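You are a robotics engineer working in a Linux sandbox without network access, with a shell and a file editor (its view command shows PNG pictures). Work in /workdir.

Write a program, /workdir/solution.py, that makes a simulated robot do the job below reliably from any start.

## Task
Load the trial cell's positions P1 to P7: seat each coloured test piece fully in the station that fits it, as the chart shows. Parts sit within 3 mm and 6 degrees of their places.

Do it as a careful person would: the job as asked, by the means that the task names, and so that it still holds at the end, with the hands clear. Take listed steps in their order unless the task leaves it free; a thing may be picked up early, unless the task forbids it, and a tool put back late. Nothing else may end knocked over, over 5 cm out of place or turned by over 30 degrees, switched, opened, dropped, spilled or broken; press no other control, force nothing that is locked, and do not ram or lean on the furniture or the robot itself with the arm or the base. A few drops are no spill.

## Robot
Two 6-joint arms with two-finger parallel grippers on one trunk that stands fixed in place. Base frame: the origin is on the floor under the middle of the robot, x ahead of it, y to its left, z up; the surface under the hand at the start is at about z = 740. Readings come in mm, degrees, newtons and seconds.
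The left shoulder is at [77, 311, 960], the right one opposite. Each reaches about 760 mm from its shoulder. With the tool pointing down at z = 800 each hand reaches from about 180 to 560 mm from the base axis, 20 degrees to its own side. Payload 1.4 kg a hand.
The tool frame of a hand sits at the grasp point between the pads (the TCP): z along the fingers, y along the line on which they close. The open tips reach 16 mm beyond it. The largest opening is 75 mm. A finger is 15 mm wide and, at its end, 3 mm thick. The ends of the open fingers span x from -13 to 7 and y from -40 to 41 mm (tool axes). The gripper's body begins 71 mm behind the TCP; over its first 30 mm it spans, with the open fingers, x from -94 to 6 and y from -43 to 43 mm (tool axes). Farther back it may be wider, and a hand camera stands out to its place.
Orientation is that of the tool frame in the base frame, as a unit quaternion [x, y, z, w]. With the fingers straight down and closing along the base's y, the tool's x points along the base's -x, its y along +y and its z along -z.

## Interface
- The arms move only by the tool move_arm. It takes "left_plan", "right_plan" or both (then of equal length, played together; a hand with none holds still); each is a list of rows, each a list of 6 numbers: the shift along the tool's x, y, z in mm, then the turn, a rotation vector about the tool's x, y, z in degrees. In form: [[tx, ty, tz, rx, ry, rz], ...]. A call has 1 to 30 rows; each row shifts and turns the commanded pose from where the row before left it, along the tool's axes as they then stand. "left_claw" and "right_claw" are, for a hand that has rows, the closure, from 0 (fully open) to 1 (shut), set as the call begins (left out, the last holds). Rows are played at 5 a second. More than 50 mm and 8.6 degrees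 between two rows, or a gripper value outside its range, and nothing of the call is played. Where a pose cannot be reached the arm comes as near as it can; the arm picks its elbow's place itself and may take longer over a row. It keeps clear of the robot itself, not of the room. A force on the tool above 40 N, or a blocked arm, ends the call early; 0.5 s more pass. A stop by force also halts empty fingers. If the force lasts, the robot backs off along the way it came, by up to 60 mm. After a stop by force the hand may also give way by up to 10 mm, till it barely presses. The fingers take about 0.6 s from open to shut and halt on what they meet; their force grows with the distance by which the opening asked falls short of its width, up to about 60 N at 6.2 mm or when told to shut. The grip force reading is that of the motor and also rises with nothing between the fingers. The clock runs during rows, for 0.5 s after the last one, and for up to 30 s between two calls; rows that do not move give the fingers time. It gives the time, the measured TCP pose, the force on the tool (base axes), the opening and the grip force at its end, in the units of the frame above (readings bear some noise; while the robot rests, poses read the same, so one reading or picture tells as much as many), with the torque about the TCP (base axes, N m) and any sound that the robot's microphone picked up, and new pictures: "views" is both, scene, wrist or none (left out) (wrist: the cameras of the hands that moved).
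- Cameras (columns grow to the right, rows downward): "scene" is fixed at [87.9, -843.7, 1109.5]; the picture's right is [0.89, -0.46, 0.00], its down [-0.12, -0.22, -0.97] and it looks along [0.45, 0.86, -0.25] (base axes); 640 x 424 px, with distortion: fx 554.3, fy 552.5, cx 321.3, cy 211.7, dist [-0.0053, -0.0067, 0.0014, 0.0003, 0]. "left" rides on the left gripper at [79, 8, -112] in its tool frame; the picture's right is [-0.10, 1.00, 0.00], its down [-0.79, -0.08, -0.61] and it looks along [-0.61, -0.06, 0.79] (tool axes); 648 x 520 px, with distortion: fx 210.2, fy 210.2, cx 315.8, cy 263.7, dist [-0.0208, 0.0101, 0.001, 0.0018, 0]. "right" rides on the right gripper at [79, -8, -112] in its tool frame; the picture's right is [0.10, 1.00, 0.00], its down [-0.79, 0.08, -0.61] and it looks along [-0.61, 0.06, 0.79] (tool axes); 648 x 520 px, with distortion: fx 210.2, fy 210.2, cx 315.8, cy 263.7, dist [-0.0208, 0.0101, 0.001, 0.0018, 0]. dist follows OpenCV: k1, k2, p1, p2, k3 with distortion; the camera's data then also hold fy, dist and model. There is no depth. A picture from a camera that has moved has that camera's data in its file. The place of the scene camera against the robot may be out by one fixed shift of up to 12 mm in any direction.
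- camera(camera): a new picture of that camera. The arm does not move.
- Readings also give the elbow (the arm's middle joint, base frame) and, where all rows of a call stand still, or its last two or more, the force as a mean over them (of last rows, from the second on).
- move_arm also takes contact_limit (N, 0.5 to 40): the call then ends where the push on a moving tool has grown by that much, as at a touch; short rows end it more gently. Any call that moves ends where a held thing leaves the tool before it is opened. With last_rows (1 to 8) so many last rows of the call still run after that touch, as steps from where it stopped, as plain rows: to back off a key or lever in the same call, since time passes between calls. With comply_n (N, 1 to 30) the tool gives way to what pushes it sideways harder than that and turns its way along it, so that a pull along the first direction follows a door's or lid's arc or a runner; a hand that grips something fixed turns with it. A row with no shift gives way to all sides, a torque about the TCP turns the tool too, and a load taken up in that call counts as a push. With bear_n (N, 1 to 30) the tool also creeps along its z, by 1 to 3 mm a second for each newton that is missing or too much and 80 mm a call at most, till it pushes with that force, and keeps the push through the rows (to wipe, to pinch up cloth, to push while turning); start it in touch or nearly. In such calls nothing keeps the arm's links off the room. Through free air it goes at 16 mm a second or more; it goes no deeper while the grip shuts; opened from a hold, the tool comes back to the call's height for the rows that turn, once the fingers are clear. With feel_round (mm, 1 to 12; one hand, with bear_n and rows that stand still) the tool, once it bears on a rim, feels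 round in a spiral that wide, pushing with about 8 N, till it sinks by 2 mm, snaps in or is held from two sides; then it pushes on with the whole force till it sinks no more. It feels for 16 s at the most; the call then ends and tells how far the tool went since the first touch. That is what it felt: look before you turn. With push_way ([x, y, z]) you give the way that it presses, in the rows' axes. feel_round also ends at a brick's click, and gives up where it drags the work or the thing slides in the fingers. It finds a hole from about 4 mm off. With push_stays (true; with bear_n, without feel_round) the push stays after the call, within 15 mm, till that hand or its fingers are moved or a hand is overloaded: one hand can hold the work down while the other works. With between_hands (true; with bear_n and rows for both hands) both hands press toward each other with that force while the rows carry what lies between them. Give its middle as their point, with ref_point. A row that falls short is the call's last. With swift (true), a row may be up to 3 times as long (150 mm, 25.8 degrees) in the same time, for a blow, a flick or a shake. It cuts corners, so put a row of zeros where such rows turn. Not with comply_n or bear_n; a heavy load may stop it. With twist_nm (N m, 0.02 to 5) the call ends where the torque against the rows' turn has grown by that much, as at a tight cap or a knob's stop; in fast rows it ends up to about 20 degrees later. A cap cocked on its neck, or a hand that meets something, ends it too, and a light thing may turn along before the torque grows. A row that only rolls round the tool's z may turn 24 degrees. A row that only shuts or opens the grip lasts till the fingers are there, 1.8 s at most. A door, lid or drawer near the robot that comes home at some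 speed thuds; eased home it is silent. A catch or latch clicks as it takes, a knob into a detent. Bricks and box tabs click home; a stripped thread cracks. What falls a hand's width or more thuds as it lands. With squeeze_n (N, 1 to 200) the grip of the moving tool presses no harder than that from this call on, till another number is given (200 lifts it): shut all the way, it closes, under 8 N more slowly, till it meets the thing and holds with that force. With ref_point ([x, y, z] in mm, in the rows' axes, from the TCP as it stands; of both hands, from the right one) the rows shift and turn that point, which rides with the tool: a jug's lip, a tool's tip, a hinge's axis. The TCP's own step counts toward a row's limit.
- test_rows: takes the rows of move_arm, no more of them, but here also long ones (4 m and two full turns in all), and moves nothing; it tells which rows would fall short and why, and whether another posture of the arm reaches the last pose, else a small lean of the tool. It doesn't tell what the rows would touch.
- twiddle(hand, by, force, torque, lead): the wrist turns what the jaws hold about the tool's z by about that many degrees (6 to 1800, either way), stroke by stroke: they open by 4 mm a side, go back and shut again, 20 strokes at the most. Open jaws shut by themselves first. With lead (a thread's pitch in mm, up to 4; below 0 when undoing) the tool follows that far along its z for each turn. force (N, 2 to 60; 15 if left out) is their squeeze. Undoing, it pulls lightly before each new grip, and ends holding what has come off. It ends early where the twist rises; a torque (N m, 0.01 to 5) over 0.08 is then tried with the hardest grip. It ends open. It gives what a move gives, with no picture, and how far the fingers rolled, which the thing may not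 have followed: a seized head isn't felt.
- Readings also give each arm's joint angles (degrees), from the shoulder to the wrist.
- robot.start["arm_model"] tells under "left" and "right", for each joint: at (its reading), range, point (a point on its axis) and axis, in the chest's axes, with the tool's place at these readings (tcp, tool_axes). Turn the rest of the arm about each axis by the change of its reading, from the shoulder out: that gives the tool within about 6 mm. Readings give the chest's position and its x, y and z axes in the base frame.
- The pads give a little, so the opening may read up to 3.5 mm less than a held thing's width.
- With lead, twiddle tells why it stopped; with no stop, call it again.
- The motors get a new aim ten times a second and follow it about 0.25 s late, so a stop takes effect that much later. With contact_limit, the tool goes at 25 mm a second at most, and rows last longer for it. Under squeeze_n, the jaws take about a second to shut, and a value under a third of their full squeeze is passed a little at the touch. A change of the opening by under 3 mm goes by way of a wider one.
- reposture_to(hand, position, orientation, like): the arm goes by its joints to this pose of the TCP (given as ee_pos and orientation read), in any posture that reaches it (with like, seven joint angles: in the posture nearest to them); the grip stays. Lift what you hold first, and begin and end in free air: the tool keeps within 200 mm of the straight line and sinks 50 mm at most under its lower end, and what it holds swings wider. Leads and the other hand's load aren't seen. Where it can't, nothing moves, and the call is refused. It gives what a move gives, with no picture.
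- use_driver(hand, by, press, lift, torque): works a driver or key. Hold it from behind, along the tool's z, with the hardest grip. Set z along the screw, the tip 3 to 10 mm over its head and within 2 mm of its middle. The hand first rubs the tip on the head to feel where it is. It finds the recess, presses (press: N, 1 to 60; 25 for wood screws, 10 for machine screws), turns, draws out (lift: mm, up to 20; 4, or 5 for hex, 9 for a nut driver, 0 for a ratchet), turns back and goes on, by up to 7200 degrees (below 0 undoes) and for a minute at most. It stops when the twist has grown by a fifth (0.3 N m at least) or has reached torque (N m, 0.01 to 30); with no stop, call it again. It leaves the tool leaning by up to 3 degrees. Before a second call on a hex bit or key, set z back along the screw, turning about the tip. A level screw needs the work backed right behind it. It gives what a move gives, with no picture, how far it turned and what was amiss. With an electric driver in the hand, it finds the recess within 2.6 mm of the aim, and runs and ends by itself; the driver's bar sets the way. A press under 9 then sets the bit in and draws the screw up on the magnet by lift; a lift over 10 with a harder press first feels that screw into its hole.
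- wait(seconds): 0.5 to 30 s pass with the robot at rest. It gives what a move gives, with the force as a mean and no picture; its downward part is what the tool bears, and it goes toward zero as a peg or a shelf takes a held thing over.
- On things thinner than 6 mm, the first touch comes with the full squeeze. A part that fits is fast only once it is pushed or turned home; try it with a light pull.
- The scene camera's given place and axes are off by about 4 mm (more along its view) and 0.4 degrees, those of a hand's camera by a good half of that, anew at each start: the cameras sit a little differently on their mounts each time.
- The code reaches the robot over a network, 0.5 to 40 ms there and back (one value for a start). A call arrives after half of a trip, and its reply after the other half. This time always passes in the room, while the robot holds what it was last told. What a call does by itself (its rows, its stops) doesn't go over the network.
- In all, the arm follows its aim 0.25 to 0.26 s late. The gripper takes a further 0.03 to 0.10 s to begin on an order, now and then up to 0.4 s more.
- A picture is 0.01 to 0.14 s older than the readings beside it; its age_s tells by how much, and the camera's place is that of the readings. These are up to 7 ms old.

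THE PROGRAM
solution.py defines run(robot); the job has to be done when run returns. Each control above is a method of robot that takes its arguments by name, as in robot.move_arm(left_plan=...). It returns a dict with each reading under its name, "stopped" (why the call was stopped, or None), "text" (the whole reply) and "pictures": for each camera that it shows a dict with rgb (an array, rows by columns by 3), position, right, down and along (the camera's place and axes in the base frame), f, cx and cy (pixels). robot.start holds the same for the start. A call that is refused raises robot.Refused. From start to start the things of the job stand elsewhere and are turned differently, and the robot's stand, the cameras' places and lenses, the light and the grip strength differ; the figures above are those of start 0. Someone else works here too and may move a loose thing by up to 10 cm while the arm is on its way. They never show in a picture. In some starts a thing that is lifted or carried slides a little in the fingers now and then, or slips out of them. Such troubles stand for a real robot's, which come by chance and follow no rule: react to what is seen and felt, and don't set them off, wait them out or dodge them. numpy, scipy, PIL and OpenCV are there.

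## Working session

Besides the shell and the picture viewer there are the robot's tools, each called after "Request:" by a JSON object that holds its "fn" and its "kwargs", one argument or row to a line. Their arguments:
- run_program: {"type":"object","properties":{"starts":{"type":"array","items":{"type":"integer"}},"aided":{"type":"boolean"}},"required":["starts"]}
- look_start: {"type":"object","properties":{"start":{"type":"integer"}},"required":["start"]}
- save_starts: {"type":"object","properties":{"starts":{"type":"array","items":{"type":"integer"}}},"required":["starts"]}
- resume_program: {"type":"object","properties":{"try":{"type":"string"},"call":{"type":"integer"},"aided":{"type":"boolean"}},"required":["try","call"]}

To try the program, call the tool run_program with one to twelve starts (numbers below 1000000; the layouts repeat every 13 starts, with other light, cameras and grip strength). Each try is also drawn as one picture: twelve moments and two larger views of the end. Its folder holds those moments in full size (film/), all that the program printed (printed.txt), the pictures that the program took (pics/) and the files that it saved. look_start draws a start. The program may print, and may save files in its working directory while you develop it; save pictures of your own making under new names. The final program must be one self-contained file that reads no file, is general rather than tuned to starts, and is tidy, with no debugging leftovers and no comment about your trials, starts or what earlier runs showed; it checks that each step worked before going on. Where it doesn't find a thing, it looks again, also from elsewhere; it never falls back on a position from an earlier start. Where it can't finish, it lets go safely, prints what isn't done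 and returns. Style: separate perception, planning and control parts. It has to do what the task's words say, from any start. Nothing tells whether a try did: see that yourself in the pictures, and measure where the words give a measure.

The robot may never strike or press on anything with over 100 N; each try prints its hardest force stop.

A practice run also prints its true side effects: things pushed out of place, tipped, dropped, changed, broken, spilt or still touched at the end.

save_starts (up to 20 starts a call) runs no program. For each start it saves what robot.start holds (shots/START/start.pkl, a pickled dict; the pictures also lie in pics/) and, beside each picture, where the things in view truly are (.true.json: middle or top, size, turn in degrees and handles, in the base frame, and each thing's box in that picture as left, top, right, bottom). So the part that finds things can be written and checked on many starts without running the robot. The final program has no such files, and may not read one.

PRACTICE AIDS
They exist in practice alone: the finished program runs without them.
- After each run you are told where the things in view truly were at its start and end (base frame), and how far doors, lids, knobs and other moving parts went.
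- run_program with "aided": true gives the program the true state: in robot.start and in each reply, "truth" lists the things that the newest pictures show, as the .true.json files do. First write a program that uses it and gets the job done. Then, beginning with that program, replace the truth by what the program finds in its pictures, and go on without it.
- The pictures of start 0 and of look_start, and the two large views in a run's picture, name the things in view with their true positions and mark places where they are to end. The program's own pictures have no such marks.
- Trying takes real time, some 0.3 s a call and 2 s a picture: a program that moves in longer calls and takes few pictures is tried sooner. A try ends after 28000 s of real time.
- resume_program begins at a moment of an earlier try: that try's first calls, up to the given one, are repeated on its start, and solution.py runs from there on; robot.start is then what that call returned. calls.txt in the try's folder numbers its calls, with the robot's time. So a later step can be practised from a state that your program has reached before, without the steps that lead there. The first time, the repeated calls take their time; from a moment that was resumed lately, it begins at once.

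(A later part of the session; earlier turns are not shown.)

```bash
cd /workdir && cat src/40_planning.py
```

```text
# ======================================================================================== planning

HOVER = 55.             # height over a grasp from which a hand comes down
OVER_STATION = 30.      # gap over a station's mouth to which a piece is carried
EASY_ELBOW = 48.        # a straighter elbow leaves the arm stiff and clumsy along its length
MOUTH_GAP = 11.         # gap over a station's mouth at which a piece is lined up
LEAST_CLEARANCE, TRAVEL_CLEARANCE = 2.5, 25.
GRAZE = -1.             # the least clearance in a tight place; the solids are drawn a little too large
LEAST_BITE, TIGHT_ROOM = 6., 9.
REGRIP_COST, ROLL_COST = 4., 12.
TOOL_DOWN = spin(Y, 180)
PARKED_ARMS = {hand: arm_solids(hand, PARKED) for hand in SIDES}


class Mishap(Exception):
    """A step cannot be done or did not go as planned; the job looks again and goes on from what it finds."""


@dataclass
class Grips:
    """Ways to hold a piece: tool poses in the piece's frame, with their pinches and costs."""
    poses: np.ndarray
    pinches: np.ndarray
    costs: np.ndarray


def bite(pinch, tool):
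    """How far a pad reaches over the face on which it bears; the tool is given in the pinch's frame."""
    across, along = np.meshgrid(*[np.linspace(-size / 2, size / 2, 17) for size in pinch.face])
    x, _, z = carry(inv(tool), np.c_[across.ravel(), 0 * across.ravel(), along.ravel()]).T
    return np.max((FINGER_TIP - z) * (-8 < x) * (x < 3))


def bite_cost(depth):
    return (max(18 - depth, 0) / 5) ** 2 + 2 * max(9 - depth, 0)


def grips_of(piece):
    """The grips that leave the lower part of a piece free for its station."""
    grips, pinches = [], [pinch for pinch in piece.pinches if pinch.turn is not END_TO_END]
    for pinch, height, lean, short in product(pinches, piece.grip_heights, range(-65, 71, 5), (0, 4, 8, 11, 14)):
        tool = shift(z=height) @ spin(Y, -lean) @ TOOL_DOWN @ shift(2, 0, -short)
        depth = bite(pinch, tool)
        if depth > LEAST_BITE:
            cost = pinch.cost + ((lean - 10) / 32) ** 2 + bite_cost(depth) + short / 16
            grips.append((pinch.turn @ tool, pinch, cost))
    return Grips(*(np.array(column) for column in zip(*grips)))


def makeshift_grips(pinch):
    """Grips from all sides and all along a face, down to the very fingertips."""
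    grips = []
    for lean, part in product(range(-90, 90, 10), (0, -.2, .2, -.36, .36)):
        x, z = part * np.array(pinch.face) * (np.arange(2) == np.argmax(pinch.face))
        tool = shift(x, 0, z) @ spin(Y, -lean) @ TOOL_DOWN @ shift(2)
        grips += [(pinch.turn @ tool @ shift(z=depth - bite(pinch, tool)), pinch,
                   pinch.cost + bite_cost(depth) + (part / .25) ** 2) for depth in (LEAST_BITE, 9, 13, 18)]
    return Grips(*(np.array(column) for column in zip(*grips)))


def way_out(tool, upward):
    """The direction nearest to `upward` in which open jaws slide off a piece without touching it."""
    return way_across(upward, tool[..., :3, Y])


def clearance_cost(clearance, least=LEAST_CLEARANCE):
    cost = (np.maximum(14 - clearance, 0) / 6) ** 2 + 6 * np.maximum(LEAST_CLEARANCE - clearance, 0)
    return np.where(clearance < least, np.inf, cost)


def near_edge(points):
    """From 0 in the middle of the table to 1 where a falling piece may well go over its edge."""
    return ramp(np.minimum(points[..., X] - TABLE_X[0], TABLE_Y[1] - np.abs(points[..., Y])), 200, 70)


def drop_risk(points):
    """A measure of the harm that may come of a piece slipping out somewhere along these points."""
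    among_stations = ramp(off_plate(points), 40, 0)
    harm = ((points[:, Z] - TABLE_LEVEL) / 80) ** 2 + 2 * among_stations + 4 * near_edge(points)
    return harm[1:] @ norm(np.diff(points, axis=0), axis=1)


class Site:
    """What it costs one hand to hold a piece at one pose, for each grip.

    The costs begin as lower bounds; `check` makes one of them exact. The jaws may meet a piece on
    the table a little askew, as they straighten it when they close."""

    def __init__(self, planner, hand, piece, pose, grips, taking, over_floor=LEAST_CLEARANCE):
        self.planner, self.hand, self.piece, self.grips = planner, hand, piece, grips
        self.openings = np.array([pinch.opening if taking else pinch.release for pinch in grips.pinches])
        stationed = piece.in_station(pose)
        self.upward = piece.axis if stationed else UP
        self.rise = piece.stroke + OVER_STATION if stationed else HOVER
        rocks = np.array([0, -6, 6, -12, 12] if taking and not stationed else [0])
        square = pose @ piece.symmetries @ grips.poses[:, None]
        self.options = np.concatenate([square @ spin(X, rock) for rock in rocks], 1)
        self.floor = np.full(self.options.shape[:2], -np.inf)
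        for opening in np.unique(self.openings):
            chosen = (self.openings == opening)[:, None] & (self.options[..., Z, Z] < -.25)
            skin = hand_points(hand, opening)
            rows = self.options[chosen][:, Z]
            heights = rows[:, :3] @ skin[ConvexHull(skin).vertices].T + rows[:, 3:]
            self.floor[chosen] = heights.min(1) - floor_under(*pose[:2, 3])
        possible = self.floor >= over_floor
        rolled = np.abs(piece.symmetries[:, Z, Z]) < .9
        self.askew = (np.abs(rocks)[:, None] / 1.5 + ROLL_COST * rolled).ravel()
        self.posture = np.full(self.floor.shape, np.inf)
        self.posture[possible] = planner.posture_cost(hand, self.options[possible])
        self.bounds = self.posture + self.askew + clearance_cost(self.floor, over_floor)
        self.costs = self.bounds.min(1)
        self.tools = {}

    def check(self, grip):
        if grip in self.tools:
            return
        order = np.argsort(self.bounds[grip])[:12]
        order = order[np.isfinite(self.bounds[grip, order])]
        tools = self.options[grip, order]
        lines = moved(tools, np.linspace(0, self.rise, 5)[:, None, None] * way_out(tools, self.upward))
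        room = self.planner.clearance(self.hand, lines, self.openings[grip], self.piece)
        posture = np.maximum(self.posture[grip, order], self.planner.posture_cost(self.hand, lines[-1]))
        costs = posture + self.askew[order] + clearance_cost(np.minimum(room.min(0), self.floor[grip, order]))
        costs += self.planner.sight_cost(self.hand, tools, self.piece)
        self.costs[grip], self.tools[grip] = costs.min(), tools[costs.argmin()]


def cheapest_grip(*sites):
    """The grip that costs least at all these sites together: (cost, grip)."""
    while True:
        totals = sites[0].grips.costs + sum(site.costs for site in sites)
        grip = int(totals.argmin())
        if np.isinf(totals[grip]) or all(grip in site.tools for site in sites):
            return totals[grip], grip
        for site in sites:
            if np.isfinite(sum(other.costs[grip] for other in sites)):
                site.check(grip)


@dataclass
class Transfer:
    """One pick and place: to the piece's station, or to a pose on the table if a goal is given."""
    hand: str
    pinch: Pinch
    tool: np.ndarray    # the tool's pose as it takes the piece
    upward: np.ndarray  # the direction in which the piece is lifted
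    goal: np.ndarray | None
    cost: float


def transfer_between(source, target, goal, further=0.):
    cost, grip = cheapest_grip(source, target)
    if np.isinf(cost):
        return None
    return Transfer(source.hand, source.grips.pinches[grip], source.tools[grip], source.upward, goal, cost + further)


class Planner:
    """Chooses grips, viewpoints and paths from what is known of the cell, the pieces and the arms."""

    def __init__(self, calibration, places):
        self.calibration, self.places = calibration, places
        self.hands = list(SIDES)
        self.grips = {piece: grips_of(piece) for piece in PIECES}

    # ---- costs

    def posture_cost(self, hand, tools):
        joints = self.calibration.readings_for(hand, tools)
        room = joint_room(joints)
        twisted = np.nan_to_num(((joints[..., 4] - 90) / 70) ** 2 + (joints[..., 5] / 150) ** 2)
        stretched = np.nan_to_num(np.maximum(EASY_ELBOW - joints[..., 2], 0) / 6) ** 2
        cramped = (np.maximum(22 - room, 0) / 12) ** 2
        return np.where((room < 5) | (stretched > 8), np.inf, cramped + twisted + stretched)

    def obstacles(self, hand, without):
        """Solids to keep off, each with an extra margin."""
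        to_cell = inv(self.calibration.cell)
        robot = [(solid.placed(to_cell), 6) for solid in (*STAND, *PARKED_ARMS[other_hand(hand)])]
        loose = [(solid, 3) for solid in solids_of(self.places, without)]
        return [(solid, 0) for solid in FIXED_OBSTACLES] + robot + loose

    def clearance(self, hand, tools, opening, piece=None, held=None, enough=14., every=1):
        """The least distance of the hand and wrist from everything but the piece, which they may hold."""
        skin = hand_points(hand, opening)[::every]
        if held is not None:
            skin = np.vstack([skin, carry(held, piece.shape.samples[0][::6])])
        joints = np.nan_to_num(joints_for(hand, self.calibration.cell @ tools))
        _, bend, wrist, _ = (inv(self.calibration.cell) @ frame for frame in arm_frames(hand, joints))
        motors = np.array([[0., 0., 0.], [0., 0., 65.], [50., 0., 0.]])
        points = np.concatenate([carry(tools, skin), carry(wrist, motors), bend[..., None, :3, 3]], -2)
        return self.room(hand, points, np.r_[np.where(skin[:, Z] < -45, 3, 0), 40, 38, 34, 45], piece, enough)

    def sight_cost(self, hand, tools, piece):
        """The cost of things that stand between the hand's camera and the piece."""
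        points = sight_line(hand)
        return 4 * ramp(self.room(hand, carry(tools, points), np.zeros(len(points)), piece, 10.), 10, -5)

    def room(self, hand, points, radii, piece, enough, margins=True):
        """The least distance of each set of balls from everything but the piece."""
        gaps = np.minimum(points[..., Z] - TABLE_LEVEL - radii, enough)
        low, high = points - (radii + enough + 6)[:, None], points + (radii + enough + 6)[:, None]
        lowest, highest = low.reshape(-1, 3).min(0), high.reshape(-1, 3).max(0)
        for solid, margin in self.obstacles(hand, piece):
            if (lowest < solid.high).all() and (highest > solid.low).all():
                near = np.nonzero((low < solid.high).all(-1) & (high > solid.low).all(-1))
                gaps[near] = np.minimum(gaps[near], solid.distance(points[near]) - radii[near[-1]] - margin * margins)
        return gaps.min(-1)

    # ---- picking and placing

    def pick_site(self, hand, piece, pose=None):
        return Site(self, hand, piece, self.places[piece] if pose is None else pose, self.grips[piece], taking=True)

    def place_site(self, hand, piece, goal):
        return Site(self, hand, piece, goal, self.grips[piece], taking=False)

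    def free_spots(self, piece, hands, count):
        """Free places on the table that these hands reach with ease, the handiest first."""
        spots = np.stack(np.meshgrid(np.arange(-250., 110, 30), np.arange(-520., 521, 40)), -1).reshape(-1, 2)
        points = at_height(spots, TABLE_LEVEL + 5)
        gaps = np.min([solid.distance(points) for solid in (PLATE, *solids_of(self.places, piece))], 0)
        in_base = carry(self.calibration.cell, points)
        under_stand = STAND[0].distance(at_height(in_base[:, :2], STAND[0].middle[Z]))
        costs = sum(((norm((in_base - shoulder_of(hand))[:, :2], axis=1) - 400) / 100) ** 2 for hand in hands)
        costs = costs + 4 * ramp(gaps, 110, 60) + 4 * near_edge(spots) + norm(spots - piece.seat[:2, 3], axis=1) / 300
        costs[(gaps < 60) | (under_stand < 110)] = np.inf
        return [spots[k] for k in np.argsort(costs)[:count] if np.isfinite(costs[k])]

    def table_poses(self, piece, hands, rests):
        for spot in self.free_spots(piece, hands, 5):
            for rest in rests:
                for yaw in piece.yaws[::2] if rest[Z, Z] > .9 else range(0, 180, 30):
                    yield resting(piece, spin(Z, yaw) @ rest, *spot)

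    def plan_transfer(self, piece):
        """The next pick and place that brings a loose piece toward its station, or None."""
        hands = self.hands if self.lifts_freely(piece) else []
        sources = {hand: self.pick_site(hand, piece) for hand in hands}
        stations = {hand: self.place_site(hand, piece, piece.seat) for hand in self.hands}
        plans = [transfer_between(sources[hand], stations[hand], None) for hand in hands]

        def least_cost():
            return min((plan.cost for plan in plans if plan), default=np.inf)

        relays = [(cheapest_grip(sources[first])[0] + cheapest_grip(stations[second])[0], first, second)
                  for first in hands for second in self.hands]
        for bound, first, second in sorted(relays):
            for goal in self.table_poses(piece, (first, second), piece.rests[:1]):
                if bound + REGRIP_COST + 2 >= least_cost():
                    break
                further = cheapest_grip(self.pick_site(second, piece, goal), stations[second])[0] + REGRIP_COST
                if further < least_cost():
                    plans.append(transfer_between(sources[first], self.place_site(first, piece, goal), goal, further))
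        return min(filter(None, plans), key=lambda plan: plan.cost, default=None) or self.plan_shift(piece)

    def plan_shift(self, piece):
        """A pick and place that brings a piece to any handy spot of the table, or None."""
        sources = [self.pick_site(hand, piece) for hand in self.hands if self.lifts_freely(piece)]
        sources = sorted((site for site in sources if np.isfinite(cheapest_grip(site)[0])), key=cheapest_grip)
        for source in sources:
            for goal in self.table_poses(piece, (source.hand,), piece.rests[:1]):
                plan = transfer_between(source, self.place_site(source.hand, piece, goal), goal)
                if plan:
                    return plan
        return self.plan_rescue(piece)

    def piece_room(self, piece, offsets):
        """How far a piece stays from the things round it when it is shifted by these offsets."""
        skin = carry(self.places[piece], piece.shape.samples[0][::3])
        return self.room(self.hands[0], skin + offsets[..., None, :], np.zeros(len(skin)), piece, 5., margins=False)

    def lifts_freely(self, piece):
        """Whether nothing hangs over a piece."""
        rooms = self.piece_room(piece, np.arange(0, 100, 8.)[:, None] * UP)
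        return piece.in_station(self.places[piece]) or rooms.min() > min(rooms[0], 0) - 1.5

    def ways_out(self, hand, piece, tool, opening):
        """The best direction in which to bring a piece out of a tight place with this grip, and its cost."""
        ways = carry(tool @ spin(Y, np.arange(-90, 91, 15)), -UP[None])[:, 0] - tool[:3, 3]
        ways = ways[ways[:, Z] > .1]
        steps = np.array([[5, 0], [12, 0], [22, 0], [36, 0], [HOVER, 0], [HOVER, 30], [HOVER, 60]])
        offsets = steps[:, :1, None] * ways + steps[:, 1:, None] * UP
        tools, free = moved(tool, offsets), self.piece_room(piece, offsets)
        costs = clearance_cost(self.clearance(hand, tools, opening, piece), GRAZE) + self.posture_cost(hand, tools)
        costs = (costs + np.where(free < -1.5, np.inf, (5 - free) / 2)).max(0) + 2 * (1 - ways[:, Z])
        return ways[costs.argmin()], costs.min()

    def tight_grips(self, hand, piece):
        """All tool poses in which barely open jaws get round a piece: (cost, pinch, tool)."""
        for pinch in (replace(pinch, room=TIGHT_ROOM) for pinch in piece.pinches):
            grips = makeshift_grips(pinch)
            site = Site(self, hand, piece, self.places[piece], grips, taking=True, over_floor=.5)
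            costs = site.bounds + grips.costs[:, None]
            tools, costs = site.options[np.isfinite(costs)], costs[np.isfinite(costs)]
            for every in (7, 1):
                rooms = [self.clearance(hand, tools[k:k + 300], pinch.opening, piece, every=every)
                         for k in range(0, len(tools), 300)]
                rooms = np.concatenate([[], *rooms])
                tools, costs, rooms = (values[rooms >= GRAZE] for values in (tools, costs, rooms))
            yield from ((cost, pinch, tool) for cost, tool in zip(costs + clearance_cost(rooms, GRAZE), tools))

    def rescues(self, piece):
        """Ways to get a piece out of a tight place with any grip at all, as yet without a goal."""
        choices = [(*choice, hand) for hand in self.hands for choice in self.tight_grips(hand, piece)]
        for cost, pinch, tool, hand in sorted(choices, key=lambda choice: choice[0])[:400]:
            upward, further = self.ways_out(hand, piece, tool, pinch.opening)
            if np.isfinite(further):
                plan = Transfer(hand, pinch, tool, upward, None, cost + further + self.sight_cost(hand, tool, piece))
                room = TIGHT_ROOM + max(self.grasp_room(plan, piece) - TIGHT_ROOM / 2, 0)
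                yield replace(plan, pinch=replace(pinch, room=min(room, FULL_OPENING - pinch.width)))

    def plan_rescue(self, piece):
        """A pick and place that brings a piece from a tight place to the open table, or None."""
        plans = []
        for plan in sorted(islice(self.rescues(piece), 40), key=lambda plan: plan.cost):
            if all(norm(vector_of(inv(other.tool) @ plan.tool)[3:]) > 18 for other in plans):
                held = squared_up(piece, inv(plan.tool) @ self.places[piece], plan.pinch)
                goal, further = self.plan_rest(plan.hand, piece, held, plan.pinch)
                plans.append(replace(plan, goal=goal, cost=plan.cost + further / 2))
                if further < 8 * REGRIP_COST or len(plans) > 4:
                    break
        return min((plan for plan in plans if plan.goal is not None), key=lambda plan: plan.cost, default=None)

    def blocker_of(self, piece, plan, neighbours):
        """A loose neighbour that is worth moving out of the way of a poor or missing plan, or None."""
        cost = np.inf if plan is None else plan.cost
        for other in neighbours if cost > 3 * REGRIP_COST else ():
            place = self.places.pop(other)
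            better = self.plan_transfer(piece)
            self.places[other] = place
            if better and better.cost + 2 * REGRIP_COST < cost and self.plan_shift(other):
                return other
        return None

    def grasp_room(self, plan, piece):
        """The hand's least clearance on its way down to a grasp; below 0 if that is out of reach."""
        line = moved(plan.tool, np.linspace(0, HOVER, 5)[:, None] * way_out(plan.tool, plan.upward))
        reached = joint_room(self.calibration.readings_for(plan.hand, line)).min() > 4
        return self.clearance(plan.hand, line, plan.pinch.opening, piece).min() if reached else -np.inf

    def plan_placing(self, hand, piece, held, pinch, goal):
        """Of the poses that are as good as the goal, the best for the piece as it is held, and its cost."""
        site = Site(self, hand, piece, goal, Grips(inv(held)[None], np.array([pinch]), np.zeros(1)), taking=False)
        cost, grip = cheapest_grip(site)
        return site.tools[grip] @ held if np.isfinite(cost) else None, cost

    def plan_rest(self, hand, piece, held, pinch):
        """A pose on the table, or else just over it, to leave a held piece and take it again; and its cost."""
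        station = min((self.place_site(name, piece, piece.seat) for name in self.hands), key=cheapest_grip)
        best, best_cost = None, np.inf
        for height, hands in product((0, 6, 14, 25), ((hand, station.hand), (hand,))):
            for goal in self.table_poses(piece, hands, piece.rests):
                pose, cost = self.plan_placing(hand, piece, held, pinch, moved(goal, height * UP))
                cost += REGRIP_COST * (goal[Z, Z] < .9)
                if cost + cheapest_grip(station)[0] + 2 < best_cost:
                    regrip = self.pick_site(station.hand, piece, goal)
                    cost += min(cheapest_grip(regrip, station)[0], cheapest_grip(regrip)[0] + 8 * REGRIP_COST, 100)
                    best, best_cost = (pose, cost) if cost < best_cost else (best, best_cost)
            if best is not None:
                break
        return best, best_cost

    # ---- looking

    def nearest_first(self, target):
        """The hands, by their distance from a point of the cell."""
        point = carry(self.calibration.cell, np.array([target], float))[0]
        return sorted(self.hands, key=lambda hand: norm(point - shoulder_of(hand)))

    def viewpoint(self, hand, target, distance, turn=0., lean=20.):
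        """A free tool pose that points at the target from about this distance, or None."""
        x, y = (carry(self.calibration.cell, np.array([target], float))[0] - shoulder_of(hand))[:2]
        heading = np.degrees(np.arctan2(y, x)) - vector_of(self.calibration.cell)[5]
        turns, leans, extras = (axis.ravel() for axis in np.meshgrid(
            np.arange(-75, 76, 15), np.arange(-30, 71, 10), np.array([0, 40, 80, 140, 220])))
        tools = shift(*target) @ spin(Z, heading + turns) @ spin(Y, -leans) @ TOOL_DOWN @ shift(z=-distance - extras)
        costs = self.posture_cost(hand, tools) + ((turns - turn) / 25) ** 2 + ((leans - lean) / 25) ** 2 + extras / 50
        for batch in np.array_split(np.argsort(costs)[:120], 8):
            room = self.clearance(hand, tools[batch], FULL_OPENING, enough=60)
            good = batch[np.isfinite(costs[batch]) & (room > min(50, distance / 3))]
            if len(good):
                return tools[good[0]]
        return None

    # ---- paths

    def exits(self, hand, joints):
        """Paths that lead straight up from a posture, from none to a long one."""
        tool = self.calibration.tool(hand, joints)
        paths = [joints[None]]
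        for height in (25, 50, 80, 120, 170):
            path = self.calibration.readings_for(hand, line_between(tool, moved(tool, UP * height), 15.))
            if joint_room(path).min() < min(3, joint_room(joints) - 1):
                break
            paths.append(path)
        return paths

    def route(self, hand, start, end, opening, piece=None, held=None, margin=TRAVEL_CLEARANCE):
        """A joint path between two postures: straight up, across in free air, and straight down."""
        def clearance(path):
            return self.clearance(hand, self.calibration.tool(hand, path), opening, piece, held, margin)

        def usable(paths):
            rooms = clearance(np.array([path[-1] for path in paths]))
            return [path for path, room in zip(paths, rooms) if room >= min(margin, rooms.max())]

        ups, downs = usable(self.exits(hand, start)), usable(self.exits(hand, end))
        choices = sorted((len(up) + len(down) + 8 * tuck, i, j, tuck) for i, up in enumerate(ups)
                         for j, down in enumerate(downs) for tuck in (0, .3, .6, 1))
        best, best_room = None, -np.inf
        for _, i, j, tuck in choices:
            a, b = ups[i][-1], downs[j][-1]
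            bend = tuck * (PARKED - (a + b) / 2) * [0, 1, 1, 1, 1, 0]
            parts = np.linspace(0, 1, int((np.abs(b - a) + 2 * np.abs(bend)).max() / 3) + 2)[:, None]
            across = a + parts * (b - a) + 4 * parts * (1 - parts) * bend
            rooms = clearance(across)
            if rooms.min() > best_room:
                best, best_room = np.vstack([ups[i][:-1], across, downs[j][-2::-1]]), rooms.min()
            if rooms.min() >= min(margin, rooms[0], rooms[-1]) - .1:
                break
        return best

    def lift_along(self, hand, tools, opening, piece, held):
        """Raises a row of tool poses as little as keeps them clear; their joint angles, or None."""
        lifts = np.arange(0, 171, 10.)
        options = moved(tools[:, None], lifts[:, None] * UP)
        rooms = self.clearance(hand, options, opening, piece, held, TRAVEL_CLEARANCE)
        rooms[joint_room(self.calibration.readings_for(hand, options)) < 4] = -np.inf
        needed = maximum_filter1d(lifts[rooms.argmax(1)], 3)
        way = np.r_[0, np.cumsum(norm(np.diff(tools[:, :3, 3], axis=0), axis=1))]
        tools = moved(tools, (needed - np.abs(way - way[:, None])).max(1)[:, None] * UP)
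        joints = self.calibration.readings_for(hand, tools)
        rooms = self.clearance(hand, tools, opening, piece, held, TRAVEL_CLEARANCE)
        clear = rooms.min() >= min(TRAVEL_CLEARANCE - 3, rooms[0], rooms[-1])
        return joints if clear and joint_room(joints).min() > 2 else None

    def carrying_route(self, hand, start, end, opening, piece, held):
        """A joint path that keeps a piece low, over the open table and off its edges, as it may slip out."""
        parts = np.linspace(0, 1, 33)[:, None]
        tools = self.calibration.tool(hand, start + parts * (end - start))
        middles = (tools @ held)[:, :3, 3]
        line = at_height((middles[0] + parts * (middles[-1] - middles[0]))[:, :2], middles[[0, -1], Z].min())
        aside = np.minimum(4 * np.minimum(parts, 1 - parts), 1) * [1, 0, 0]
        routes = []
        for lane in (line, PLATE_X[0] - 50, PLATE_X[0] - 100):
            across = self.lift_along(hand, moved(tools, line + aside * (lane - line) - middles), opening, piece, held)
            if across is not None:
                ends = self.calibration.tool(hand, np.array([[start, across[0]], [across[-1], end]]))
                up, down = (self.calibration.readings_for(hand, line_between(*pair)) for pair in ends)
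                routes.append(np.vstack([up[:-1], across, down[1:]]))
        risks = [drop_risk((self.calibration.tool(hand, path) @ held)[:, :3, 3]) for path in routes]
        return routes[np.argmin(risks)] if routes else self.route(hand, start, end, opening, piece, held)
```

```bash
cd /workdir && ls runs/027_start55 && cat runs/027_start55/printed.txt | head -20; for s in 52 53 54 55 56 57 58 59 60 61 62 63; do echo == $s; grep -h "STATION.*shaft" runs/027_start$s/log.txt; done
```

```text
calls.txt
dbg
film
film.png
log.txt
pics
printed.txt
rec.pkl
solution.py
All seven pieces are seated.
== 52
 407.5   STATION orange shaft q0.95 g0.8 [-0.1 -0.4  0.7  6.7  0.9  0.1] 
 421.5   STATION orange shaft q0.95 g1.0 [ 0.3  0.3 -0.1  7.1 -0.3 -0.4] 
 428.5   STATION orange shaft q0.93 g1.0 [ 0.8 -0.3  0.1  5.6  0.6  0.8] 
 444.4   STATION orange shaft q0.96 g0.8 [-0.  -0.4  0.7  6.9  0.8  0.1] 
 486.0   STATION orange shaft q0.97 g0.8 [ 0.1 -0.2  0.6  0.6  1.   0.4] 
 714.3   STATION orange shaft q0.96 g1.2 [ 1.2  0.2 -0.1  0.8  0.9  0.9] 
== 53
 414.2   STATION orange shaft q0.93 g0.8 [ 0.1 -0.   0.3 -0.3  0.6  0.8] 
 660.6   STATION orange shaft q0.97 g1.2 [ 1.1  0.2  0.2 -0.4  1.2  0.9] 
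== 54
 447.5   STATION orange shaft q0.90 g0.8 [ 0.1  0.4  0.6 -8.   0.7 -0.2] 
 464.4   STATION orange shaft q0.91 g1.0 [ 0.9  0.2  0.4 -7.5  0.6  1.2] 
 471.1   STATION orange shaft q0.90 g1.0 [ 0.2 -0.1  0.5 -8.5  0.8  0.7] 
 491.2   STATION orange shaft q0.95 g0.8 [ 0.1  0.5  0.3 -7.2  0.8 -0.3] 
 526.5   STATION orange shaft q0.92 g0.8 [ 0.1 -0.3  0.8  3.1  0.8 -0. ] 
 732.2   STATION orange shaft q0.93 g1.2 [ 0.9  0.1 -0.3  2.3  1.   0.8] 
== 55
 480.2   STATION orange shaft q0.96 g0.7 [ 0.  -0.3  0.5  4.4  0.6  0.1] 
 766.4   STATION orange shaft q0.95 g1.2 [ 0.6  0.2 -0.   5.4  0.3  0.1] 
 771.6   STATION orange shaft q0.93 g1.0 [ 0.3  0.4  0.1  5.3 -0.3 -0.5] 
 778.4   STATION orange shaft q0.89 g1.0 [ 0.3 -0.2  0.2  3.8 -0.6 -0.6] 
== 56
 398.2   STATION orange shaft q0.94 g0.8 [-0.  -0.3  0.1  0.1  0.7  0.4] 
 544.7   STATION orange shaft q0.00 g1.3 [ 0.  0.  0.  0.  0. -0.] 
 549.8   STATION orange shaft q0.91 g1.2 [-0.4  0.2 -0.5  1.   0.1  0.2] 
== 57
 433.0   STATION orange shaft q0.94 g0.9 [-0.  -0.4  0.3  0.3  0.7  0.2] 
 642.7   STATION orange shaft q0.98 g1.2 [ 0.  -0.1  0.4  0.5  0.6  0.3] 
== 58
 453.0   STATION orange shaft q0.95 g0.8 [ 0.1 -0.1  0.9  2.6  0.7  0.4] 
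 655.1   STATION orange shaft q0.94 g1.2 [ 1.   0.1 -0.3  0.8  0.9  0.7] 
== 59
 474.8   STATION orange shaft q0.95 g0.8 [-0.  -0.4  0.6  4.6  0.8 -0. ] 
 491.2   STATION orange shaft q0.93 g1.0 [ 0.5  0.3  0.1  5.2 -0.1 -0.2] 
 497.8   STATION orange shaft q0.94 g1.0 [ 0.7 -0.3  0.1  4.4  0.6  0.5] 
 723.9   STATION orange shaft q0.92 g1.2 [ 0.9 -0.1 -0.2  3.4  0.3  0.3] 
== 60
 445.3   STATION orange shaft q0.97 g0.8 [ 0.1  0.4  0.6 -7.4  0.7 -0.1] 
 458.9   STATION orange shaft q0.91 g1.1 [ 0.6  0.5  0.3 -7.5 -0.3 -0.5] 
 465.5   STATION orange shaft q0.93 g1.0 [ 0.3 -0.1  0.5 -8.5  0.6  1. ] 
 483.9   STATION orange shaft q0.97 g0.8 [ 0.   0.5  0.4 -7.   0.4 -0.2] 
 530.1   STATION orange shaft q0.97 g0.8 [ 0.1 -0.   0.6  0.9  0.9  0.5] 
 735.4   STATION orange shaft q0.97 g1.2 [ 0.7 -0.   0.5  0.3  0.2  0.5] 
== 61
 418.4   STATION orange shaft q0.85 g0.9 [  0.2   0.4   0.7 -14.3   0.8   0.3] 
 428.9   STATION orange shaft q0.89 g1.0 [  0.7   0.4   0.2 -15.3  -0.4  -0.7] 
 435.0   STATION orange shaft q0.88 g1.0 [  0.4  -0.    0.5 -15.6   0.2   0.4] 
 442.7   STATION orange shaft q0.93 g0.9 [  0.3   0.1   0.5 -16.6   0.5   0.5] 
 487.3   STATION orange shaft q0.88 g0.9 [-0.1 -0.5  0.1 -1.  -1.4 -0.1] 
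 920.6   STATION orange shaft q0.93 g1.2 [ 0.6  0.1 -0.1  0.2  0.5  0.2] 
== 62
 439.1   STATION orange shaft q0.96 g0.8 [ 0.1 -0.4  0.8  0.5  1.1  0.2] 
 605.1   STATION orange shaft q0.92 g1.2 [0.5 0.  0.1 1.  0.5 0.2] 
== 63
 441.7   STATION orange shaft q0.92 g0.8 [-0.1 -0.5 -0.2  1.   1.  -0.1] 
 590.3   STATION orange shaft q0.95 g1.2 [ 0.1 -0.1 -0.6  0.2  0.8  0.3] 
```

```bash
cd /workdir && cat src/20_models.py
```

```text
# ========================================================================================== models

CREASE, CONTOUR, BRIGHT_INSIDE, BRIGHT_LINE = range(4)


class Shape:
    """The solids of an object and the edges by which a camera can find it."""

    def __init__(self, rounding=0., spacing=3.):
        self.rounding, self.spacing = rounding, spacing
        self.solids, self.segments = [], []

    def lines(self, starts, ends, face=UP, other_face=UP, kind=CREASE):
        """Edges between two faces with the given outward normals."""
        count = len(starts)
        faces = [np.broadcast_to(normal, (count, 3)) for normal in (face, other_face)]
        self.segments.append(np.column_stack([starts, ends, *faces, np.broadcast_to(kind, count)]))
        return self

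    def marking(self, outline, z, pose=EYE, kind=CREASE):
        """A closed line on a flat face: a label or the rim of a hole."""
        points = carry(pose, at_height(outline, z))
        return self.lines(points, np.roll(points, -1, 0), pose[:3, Z], pose[:3, Z], kind)

    def prism(self, outline, bottom, top, pose=EYE, rims=(CREASE, CREASE), sides=True):
        low, high = (carry(pose, at_height(outline, z)) for z in (bottom, top))
        self.solids.append(Solid(np.vstack([low, high])))
        faces = unit(np.cross(np.roll(low, -1, 0) - low, high - low))
        for points, cap, kind in zip((low, high), (-pose[:3, Z], pose[:3, Z]), rims):
            if kind is not None:
                self.lines(points, np.roll(points, -1, 0), faces, cap, kind)
        if sides:
            before = np.roll(faces, 1, 0)
            self.lines(low, high, faces, before, np.where(dot(faces, before) > .75, CONTOUR, CREASE))
        return self

    @cached_property
    def corners(self):
        return np.vstack([solid.corners for solid in self.solids])

    @cached_property
    def samples(self):
        """Points along all edges, with their directions, their two faces and their kinds."""
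        segments = np.vstack(self.segments)
        lengths = norm(segments[:, 3:6] - segments[:, :3], axis=1)
        counts = np.maximum(1, np.round(lengths / self.spacing)).astype(int)
        part = np.concatenate([(np.arange(count) + .5) / count for count in counts])
        rows = np.repeat(segments, counts, 0)
        along = rows[:, 3:6] - rows[:, :3]
        return rows[:, :3] + part[:, None] * along, unit(along), rows[:, 6:9], rows[:, 9:12], rows[:, 12]

    def edges_seen_from(self, eye):
        """Visible edge points, their directions and kinds, and whether they bound the object."""
        points, _, face, other, kinds = self.samples
        sight = unit(eye - points)
        a, b = dot(sight, face), dot(sight, other)
        seen = np.flatnonzero(np.where(kinds == CONTOUR, a * b < 0, np.maximum(a, b) > .08))
        lifted = points[seen] + .3 * unit(face + other)[seen]
        for solid in self.solids:
            free = ~solid.hides(eye, lifted)
            seen, lifted = seen[free], lifted[free]
        points, along, face, other, kinds = (part[seen] for part in self.samples)
        outer = (a * b < 0)[seen]
        sideways = unit(np.cross(along, sight[seen]))
        flip = np.where(outer & (dot(sideways, face + other) < 0), -1, 1)[:, None]
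        bulge = np.where(outer[:, None], sideways * flip, unit(face + other))
        core = (face + other) / (1 + dot(face, other))[:, None]
        return points + self.rounding * (bulge - core), along * flip, kinds, outer


# ---- the cell

TABLE_LEVEL, TABLE_X, TABLE_Y = -12., (-350., 460.), (-650., 650.)
PLATE_X, PLATE_Y = (-70.6, 165.), (-224., 224.)
PLATE_ABOVE_FLOOR = 752.
BACK_ROW, PITCH = 96.2, 55.
RAIL_FRONT, RAIL_BACK, RAIL_SIDE, RAIL_TOP = 83.1, 158.2, 214., 93.2
STATIONS = [
    shift(.2, 165, 25.2),
    shift(96.2, 110, 75) @ spin(Z, 30),
    shift(.2, 55, 22.9),
    shift(86.6, 0, 89.6) @ spin(Y, -22) @ spin(Z, 90),
    shift(.2, -55, 27.3) @ spin(Z, -70),
    shift(96.1, -103.9, 62.3) @ spin(X, -15) @ spin(Z, -90),
    shift(.2, -165, 27.6) @ spin(Z, 50),
]
LABELS = [rectangle(18.3, 28.3) + [50.3 if k % 2 else -52.75, (3 - k) * PITCH] for k in range(7)]
PLATE_HUE, RAIL_HUE = 228, 48


def add_plate(shape):
    for k, label in enumerate(LABELS):
        y, back = (3 - k) * PITCH, k % 2
        shape.marking(label, 0, kind=BRIGHT_INSIDE)
        if k < 6:
            here, there = np.array([[[BACK_ROW * back, y, 0]], [[BACK_ROW * (1 - back), y - PITCH, 0]]])
            shape.lines(.75 * here + .25 * there, .25 * here + .75 * there, kind=BRIGHT_LINE)
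        if back:
            foot = shift(BACK_ROW, y)
            shape.prism(circle(20), 0, 4.1, foot, (None, CREASE), sides=False)
            shape.prism(circle(12.9), 4.1, STATIONS[k][Z, 3] - 26, foot, (None, None))
    border = at_height([[75, PLATE_Y[1]], [PLATE_X[0], PLATE_Y[1]], [PLATE_X[0], PLATE_Y[0]],
                        [75, PLATE_Y[0]]], 0)
    shape.lines(border[:-1], border[1:])


def add_stations(shape):
    cup, square, pin, hexagon, forks, slot, twin_pins = STATIONS
    socket, stub, bare = (CONTOUR, CREASE), (None, CREASE), (None, None)
    shape.prism(circle(25.8), -25, 0, cup, stub).marking(circle(18.8), 0, cup)
    shape.prism(rectangle(45.7, 45.7, 3), -24.6, 0, square, socket).marking(rectangle(29.3, 29.3), 0, square)
    shape.prism(circle(24.8), -6.9, 0, pin, socket)
    shape.prism(circle(9.5, 24), 0, 30.6, pin, bare).marking(circle(7.9, 12), 32.6, pin)
    shape.prism(circle(30.8), -25.7, 0, hexagon, socket).marking(circle(16.9, 6), 0, hexagon)
    for screw in circle(24, 6):
        shape.marking(circle(3, 6) + screw, .5, hexagon)
    shape.prism(rectangle(68, 38.9, 3), -27.3, -21.1, forks, stub, sides=False)
    shape.prism(rectangle(59.7, 31.5, 3), -23.1, 0, slot, socket).marking(rectangle(45.8, 18), 0, slot)
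    shape.prism(rectangle(71.9, 35.7, 5), -7.3, 0, twin_pins, socket, sides=False)
    for end in (-1, 1):
        shape.prism(rectangle(9.6, 15.2) + [24 * end, 0], -21.1, 0, forks, stub, sides=False)
        for prong in (-11.2, 11.2):
            shape.prism(rectangle(9.6, 7.2) + [24 * end, prong], -21.1, 13.9, forks, (None, CONTOUR))
        shape.prism(circle(4.8, 16) + [19 * end, 0], 0, 17.1, twin_pins, bare)
        shape.marking(circle(4.1, 8) + [19 * end, 0], 18.6, twin_pins)


def add_rail(shape):
    bar = dict(bottom=RAIL_TOP - 5.7, top=RAIL_TOP - 1, rims=(CONTOUR, CONTOUR), sides=False)
    posts = [(RAIL_BACK, 0)] + [(x, y) for x in (RAIL_FRONT, RAIL_BACK) for y in (-RAIL_SIDE, RAIL_SIDE)]
    for post in posts:
        shape.prism(rectangle(11.3, 11.3) + post, 0, RAIL_TOP, rims=(None, CONTOUR))
    shape.prism(rectangle(4.7, 2 * RAIL_SIDE) + [RAIL_BACK, 0], **bar)
    for y in (-RAIL_SIDE, RAIL_SIDE):
        shape.prism(rectangle(RAIL_BACK - RAIL_FRONT, 4.7) + [(RAIL_FRONT + RAIL_BACK) / 2, y], **bar)
    return shape


def rail_walls(bottom, top):
    sides = [block((RAIL_FRONT - 6, RAIL_BACK + 6), (y - 6, y + 6), (bottom, top))
             for y in (-RAIL_SIDE, RAIL_SIDE)]
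    return sides + [block((RAIL_BACK - 6, RAIL_BACK + 6), (-RAIL_SIDE, RAIL_SIDE), (bottom, top))]


CELL = Shape()
add_plate(CELL)
add_stations(CELL)
TABLE = block(TABLE_X, TABLE_Y, (TABLE_LEVEL - 1, TABLE_LEVEL))
PLATE = block(PLATE_X, PLATE_Y, (TABLE_LEVEL, 0))
CHART_ZONE = Solid(np.array([[x, y, z] for y in (-380., 380.)
                             for x, z in ((205, TABLE_LEVEL), (310, 290), (460, 290), (460, TABLE_LEVEL))]))
FIXED_OBSTACLES = [*CELL.solids, *rail_walls(0, RAIL_TOP), PLATE, CHART_ZONE]
add_rail(CELL)
RAIL = add_rail(Shape(spacing=40))
RAIL_FRAME, RAIL_POINTS = RAIL.solids + rail_walls(0, 7), RAIL.samples[0][::3]
LABEL_CARDS = [Shape().prism(label, 0, .2).solids[0] for label in LABELS]
BRIGHT_PARTS = LABEL_CARDS + [solid for solid in CELL.solids if solid.middle[Y] > -2.3 * PITCH]


# ---- the pieces

@dataclass
class Pinch:
    """A way to take a piece between the jaws."""
    turn: np.ndarray        # from the piece's frame to one in which the jaws close along y
    width: float
    face: tuple             # width and height of the flat on which a pad bears
    cost: float = 0.
    room: float = 24.       # how much wider than the piece the jaws come down
    on_corners: bool = False

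    @property
    def opening(self):
        return self.width + self.room

    @property
    def release(self):
        return self.width + min(self.room, 13)


@dataclass(eq=False)
class Piece:
    """A test piece. Its frame is at its middle, with z up as it sits in its station."""
    name: str
    hue: float | None       # None for white
    shape: Shape
    symmetries: np.ndarray  # turns that leave the piece looking the same
    rests: np.ndarray       # turns under which it lies still on a table; the first is upright
    pinches: list
    grip_heights: tuple     # heights of the grasp point over its middle
    seat: np.ndarray        # its pose when it is fully seated
    stroke: float           # the way from the mouth of the station down to the seat
    weight: float           # N
    yaws: np.ndarray = field(init=False)

    def __post_init__(self):
        upright = (self.symmetries[:, Z, Z] > .99).sum()
        self.yaws = np.arange(0, 360 / upright, 15.)

    @property
    def axis(self):
        """The direction in which it comes out of its station."""
        return self.seat[:3, Z]

    @property
    def rolls(self):
        """Whether it lies in its station on journals, free to turn about its length."""
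        return bool((np.abs(self.symmetries[:, Z, Z]) < .9).any())

    def off_seat(self, pose):
        """Shift and turn of the piece from its seat, in the station's axes."""
        return vector_of(inv(self.seat) @ self.like(pose, self.seat))

    def in_station(self, pose):
        off = self.off_seat(pose)
        return norm(off[:2]) < 5 and -5 < off[Z] < self.stroke and norm(off[4 if self.rolls else 3:5]) < 12

    def like(self, pose, reference):
        """Of the poses in which the piece looks the same, the one turned least from the reference."""
        poses = pose @ self.symmetries
        return poses[np.einsum("nij,ij->n", poses[:, :3, :3], reference[:3, :3]).argmax()]


def turns_about(axis, count, flip_axis):
    turns = spin(axis, np.arange(count) * 360 / count)
    return np.vstack([turns, turns @ spin(flip_axis, 180)])


def peg(outline, height, rounding, holes=()):
    shape = Shape(rounding, spacing=2.).prism(outline, -height / 2, height / 2)
    for hole in holes:
        shape.marking(hole, height / 2).marking(hole, height / 2, spin(X, 180))
    return shape


def shaft_shape():
    shape = Shape(rounding=1., spacing=2.).prism(circle(16.2, 8, 22.5), -17, 17, spin(Y, 90))
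    for end in (-90, 90):
        shape.prism(circle(7, 16), 17, 36, spin(Y, end), (None, CREASE))
    return shape


def across_corners(diagonal, width, height, skews):
    """Pinches on two opposite corners, for a piece whose faces cannot be reached."""
    return [Pinch(spin(Z, diagonal + skew - 90), width * np.cos(np.radians(skew)), (0, height), 5 + abs(skew) / 5,
                  12., True) for skew in skews]


LENGTHWISE, END_TO_END = spin(Z, -90), spin(X, 90)

STANDING_OR_LYING = spin(X, [0, 90])
ON_ANY_FACE = np.array([EYE, spin(X, 90), spin(Y, 90)])
PIECES = [
    Piece("red slug", 2, peg(circle(17), 54, 2.4), turns_about(Z, 24, X), STANDING_OR_LYING,
          [Pinch(EYE, 34, (0, 50)), Pinch(END_TO_END, 54, (21, 21))], (12, 17, 22), STATIONS[0] @ shift(z=9), 18, 1.9),
    Piece("blue block", 218, peg(rectangle(28, 28), 54, 2.7), turns_about(Z, 4, X), STANDING_OR_LYING,
          [Pinch(EYE, 28, (24, 50)), Pinch(END_TO_END, 54, (24, 24)), *across_corners(45, 38.5, 50, (0, -15, 15))],
          (12, 17, 22), STATIONS[1] @ shift(z=9), 18, 1.6),
    Piece("green bush", 135, peg(circle(17), 44, 1., [circle(10.5)]), turns_about(Z, 24, X), STANDING_OR_LYING,
          [Pinch(EYE, 34, (0, 42)), Pinch(END_TO_END, 44, (24, 24))], (8, 15), STATIONS[2] @ shift(z=23), 31.6, .9),
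    Piece("yellow plug", 45, peg(circle(15, 6), 56, 2.1), turns_about(Z, 6, X), STANDING_OR_LYING,
          [Pinch(EYE, 26, (13, 52)), Pinch(END_TO_END, 56, (20, 20)), *across_corners(0, 29.5, 52, (0,))],
          (13, 18, 23), STATIONS[3] @ shift(z=10), 18, 1.2),
    Piece("orange shaft", 21, shaft_shape(), turns_about(X, 8, Z), EYE[None],
          [Pinch(EYE, 30, (32, 12))], (7, 10), STATIONS[4] @ shift(z=7), 21.9, 1.4),
    Piece("purple key", 273, peg(rectangle(44, 16), 48, 2.4), turns_about(Z, 2, X), ON_ANY_FACE,
          [Pinch(EYE, 16, (40, 44)), Pinch(LENGTHWISE, 44, (12, 44), .3), Pinch(END_TO_END, 48, (40, 12)),
           *across_corners(20, 46, 44, (0, 15)), *across_corners(-20, 46, 44, (0, -15))],
          (15, 20), STATIONS[5] @ shift(z=8), 16, 1.2),
    Piece("white link", None, peg(rectangle(64, 24, 5), 22, 1.5, [circle(6, 16) + [x, 0] for x in (-19, 19)]),
          turns_about(Z, 2, X), STANDING_OR_LYING,
          [Pinch(EYE, 24, (54, 20)), Pinch(LENGTHWISE, 64, (14, 20), 9, 11.), Pinch(END_TO_END, 22, (54, 20))],
          (10, 13), STATIONS[6] @ shift(z=11), 18.6, .9),
]


# ---- the robot; its hand is given in the tool frame

FULL_OPENING = 75.
FINGER_FRONT, FINGER_TIP = 6., 16.
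FINGER_LEVELS = np.array([14., 8., 0., -8., -20., -35., -50., -60.])
FINGER_THICKNESS = np.array([3.3, 4.3, 5.8, 7., 11.4, 17.9, 23.8, 23.7])
FINGER_BACK = np.array([-5.3, -11., -17.9, -23., -30.3, -40.9])
FINGER_PROFILE = np.array([(6, 16), (-5, 16), (-20, -2), (-40, -26), (-60, -42), (-92, -52), (-92, -63),
                           (6, -63)], float)
BODY_PROFILE = np.array([(6, -60), (-94, -60), (-94, -101), (6, -101)], float)
CAMERA_PROFILE = np.array([(6, -115), (62, -113), (74, -98), (98, -118), (86, -132)], float)
HAND_BODY = [block((-94, 8), (-66, 66), (-101, -60)), block((-75, -13), (-31, 31), (-200, -101))]


def finger_thickness(z):
    return np.interp(-z, -FINGER_LEVELS, FINGER_THICKNESS)


def finger_shape(opening):
    """The outline of the two fingers as the hand's own camera sees it."""
    shape, facing = Shape(spacing=2.), unit(np.array([1., 0., -.5]))
    front = np.full(len(FINGER_LEVELS), FINGER_FRONT)
    for side in (-1, 1):
        ridge = np.c_[front, side * (opening / 2 + FINGER_THICKNESS), FINGER_LEVELS]
        back = np.c_[FINGER_BACK, np.full(6, side * opening / 2), FINGER_LEVELS[:6]]
        tip = np.array([[FINGER_FRONT, side * (opening / 2 + y), FINGER_TIP] for y in (.5, 2)])
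        for line in (ridge, back, tip):
            shape.lines(line[:-1], line[1:], facing, facing)
    return shape


def hand_solids(opening):
    """What hides things from the hand's camera, drawn a little too large."""
    profile = FINGER_PROFILE[[0, 1, 2, 3, 6, 7]] + [1, 1.5]
    fingers = [Solid(np.array([[x, side * (opening / 2 + y), z] for x, z in profile
                               for y in (1, finger_thickness(z) + 1.5)])) for side in (-1, 1)]
    return fingers + HAND_BODY


def sight_line(hand):
    """Points on the way from the hand's camera to what it holds."""
    return np.linspace([79., 8 * SIDES[hand], -112.], [0., 0., 12.], 12)[1:-3]


def points_round(profile, spacing):
    edges = zip(profile, np.roll(profile, -1, 0))
    return np.vstack([np.linspace(a, b, int(norm(b - a) / spacing) + 1, endpoint=False) for a, b in edges])


FINGER_RIM, BODY_RIM, CAMERA_RIM = (points_round(profile, spacing) for profile, spacing in
                                    ((FINGER_PROFILE, 8), (BODY_PROFILE, 15), (CAMERA_PROFILE, 12)))


def hand_points(hand, opening):
    """Points on the skin of the gripper and its camera."""
    depth = finger_thickness(FINGER_RIM[:, 1])
    layers = [(FINGER_RIM, side * (opening / 2 + y)) for side in (-1, 1) for y in (0, depth)]
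    layers += [(BODY_RIM, y) for y in np.linspace(-43, 43, 6)]
    layers += [(CAMERA_RIM, 8 * SIDES[hand] + y) for y in (-14, 0, 14)]
    return np.vstack([np.insert(rim, 1, y, axis=1) for rim, y in layers])


def around(points, size):
    """The solid that wraps cubes of this half size at the points."""
    return Solid((np.asarray(points)[:, None] + block(*[(-size, size)] * 3).corners).reshape(-1, 3))


STAND = [block((-85, 160), (-432, 432), (808, 868)), block((-40, 40), (-40, 40), (868, 1600)),
         *(block((10, 110), (y - 50, y + 50), (868, 1020)) for y in (-300, 300))]


def arm_solids(hand, joints):
    """Rough base-frame bodies of an arm: upper arm, forearm, wrist, gripper and camera."""
    elbow, bend, wrist, tool = arm_frames(hand, joints)
    knuckle = carry(elbow, np.array([[0., 0., 0.], [0., 0., FOREARM_RISE]]))
    motors = carry(wrist, np.array([[0., 0., 0.], [0., 0., 65.], [70., 0., 0.]]))
    gripper = [[x, y, z] for y in (-50, 50) for x, z in FINGER_PROFILE[[0, 1, 5]]]
    gripper = np.vstack([gripper, HAND_BODY[0].corners])
    camera = np.vstack([np.insert(CAMERA_PROFILE, 1, y, axis=1) for y in (-22, 22)])
    return [around([shoulder_of(hand), elbow[:3, 3]], 38), around([*knuckle, bend[:3, 3]], 38),
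            around([bend[:3, 3], *motors], 34), Solid(carry(tool, gripper)), Solid(carry(tool, camera))]
```

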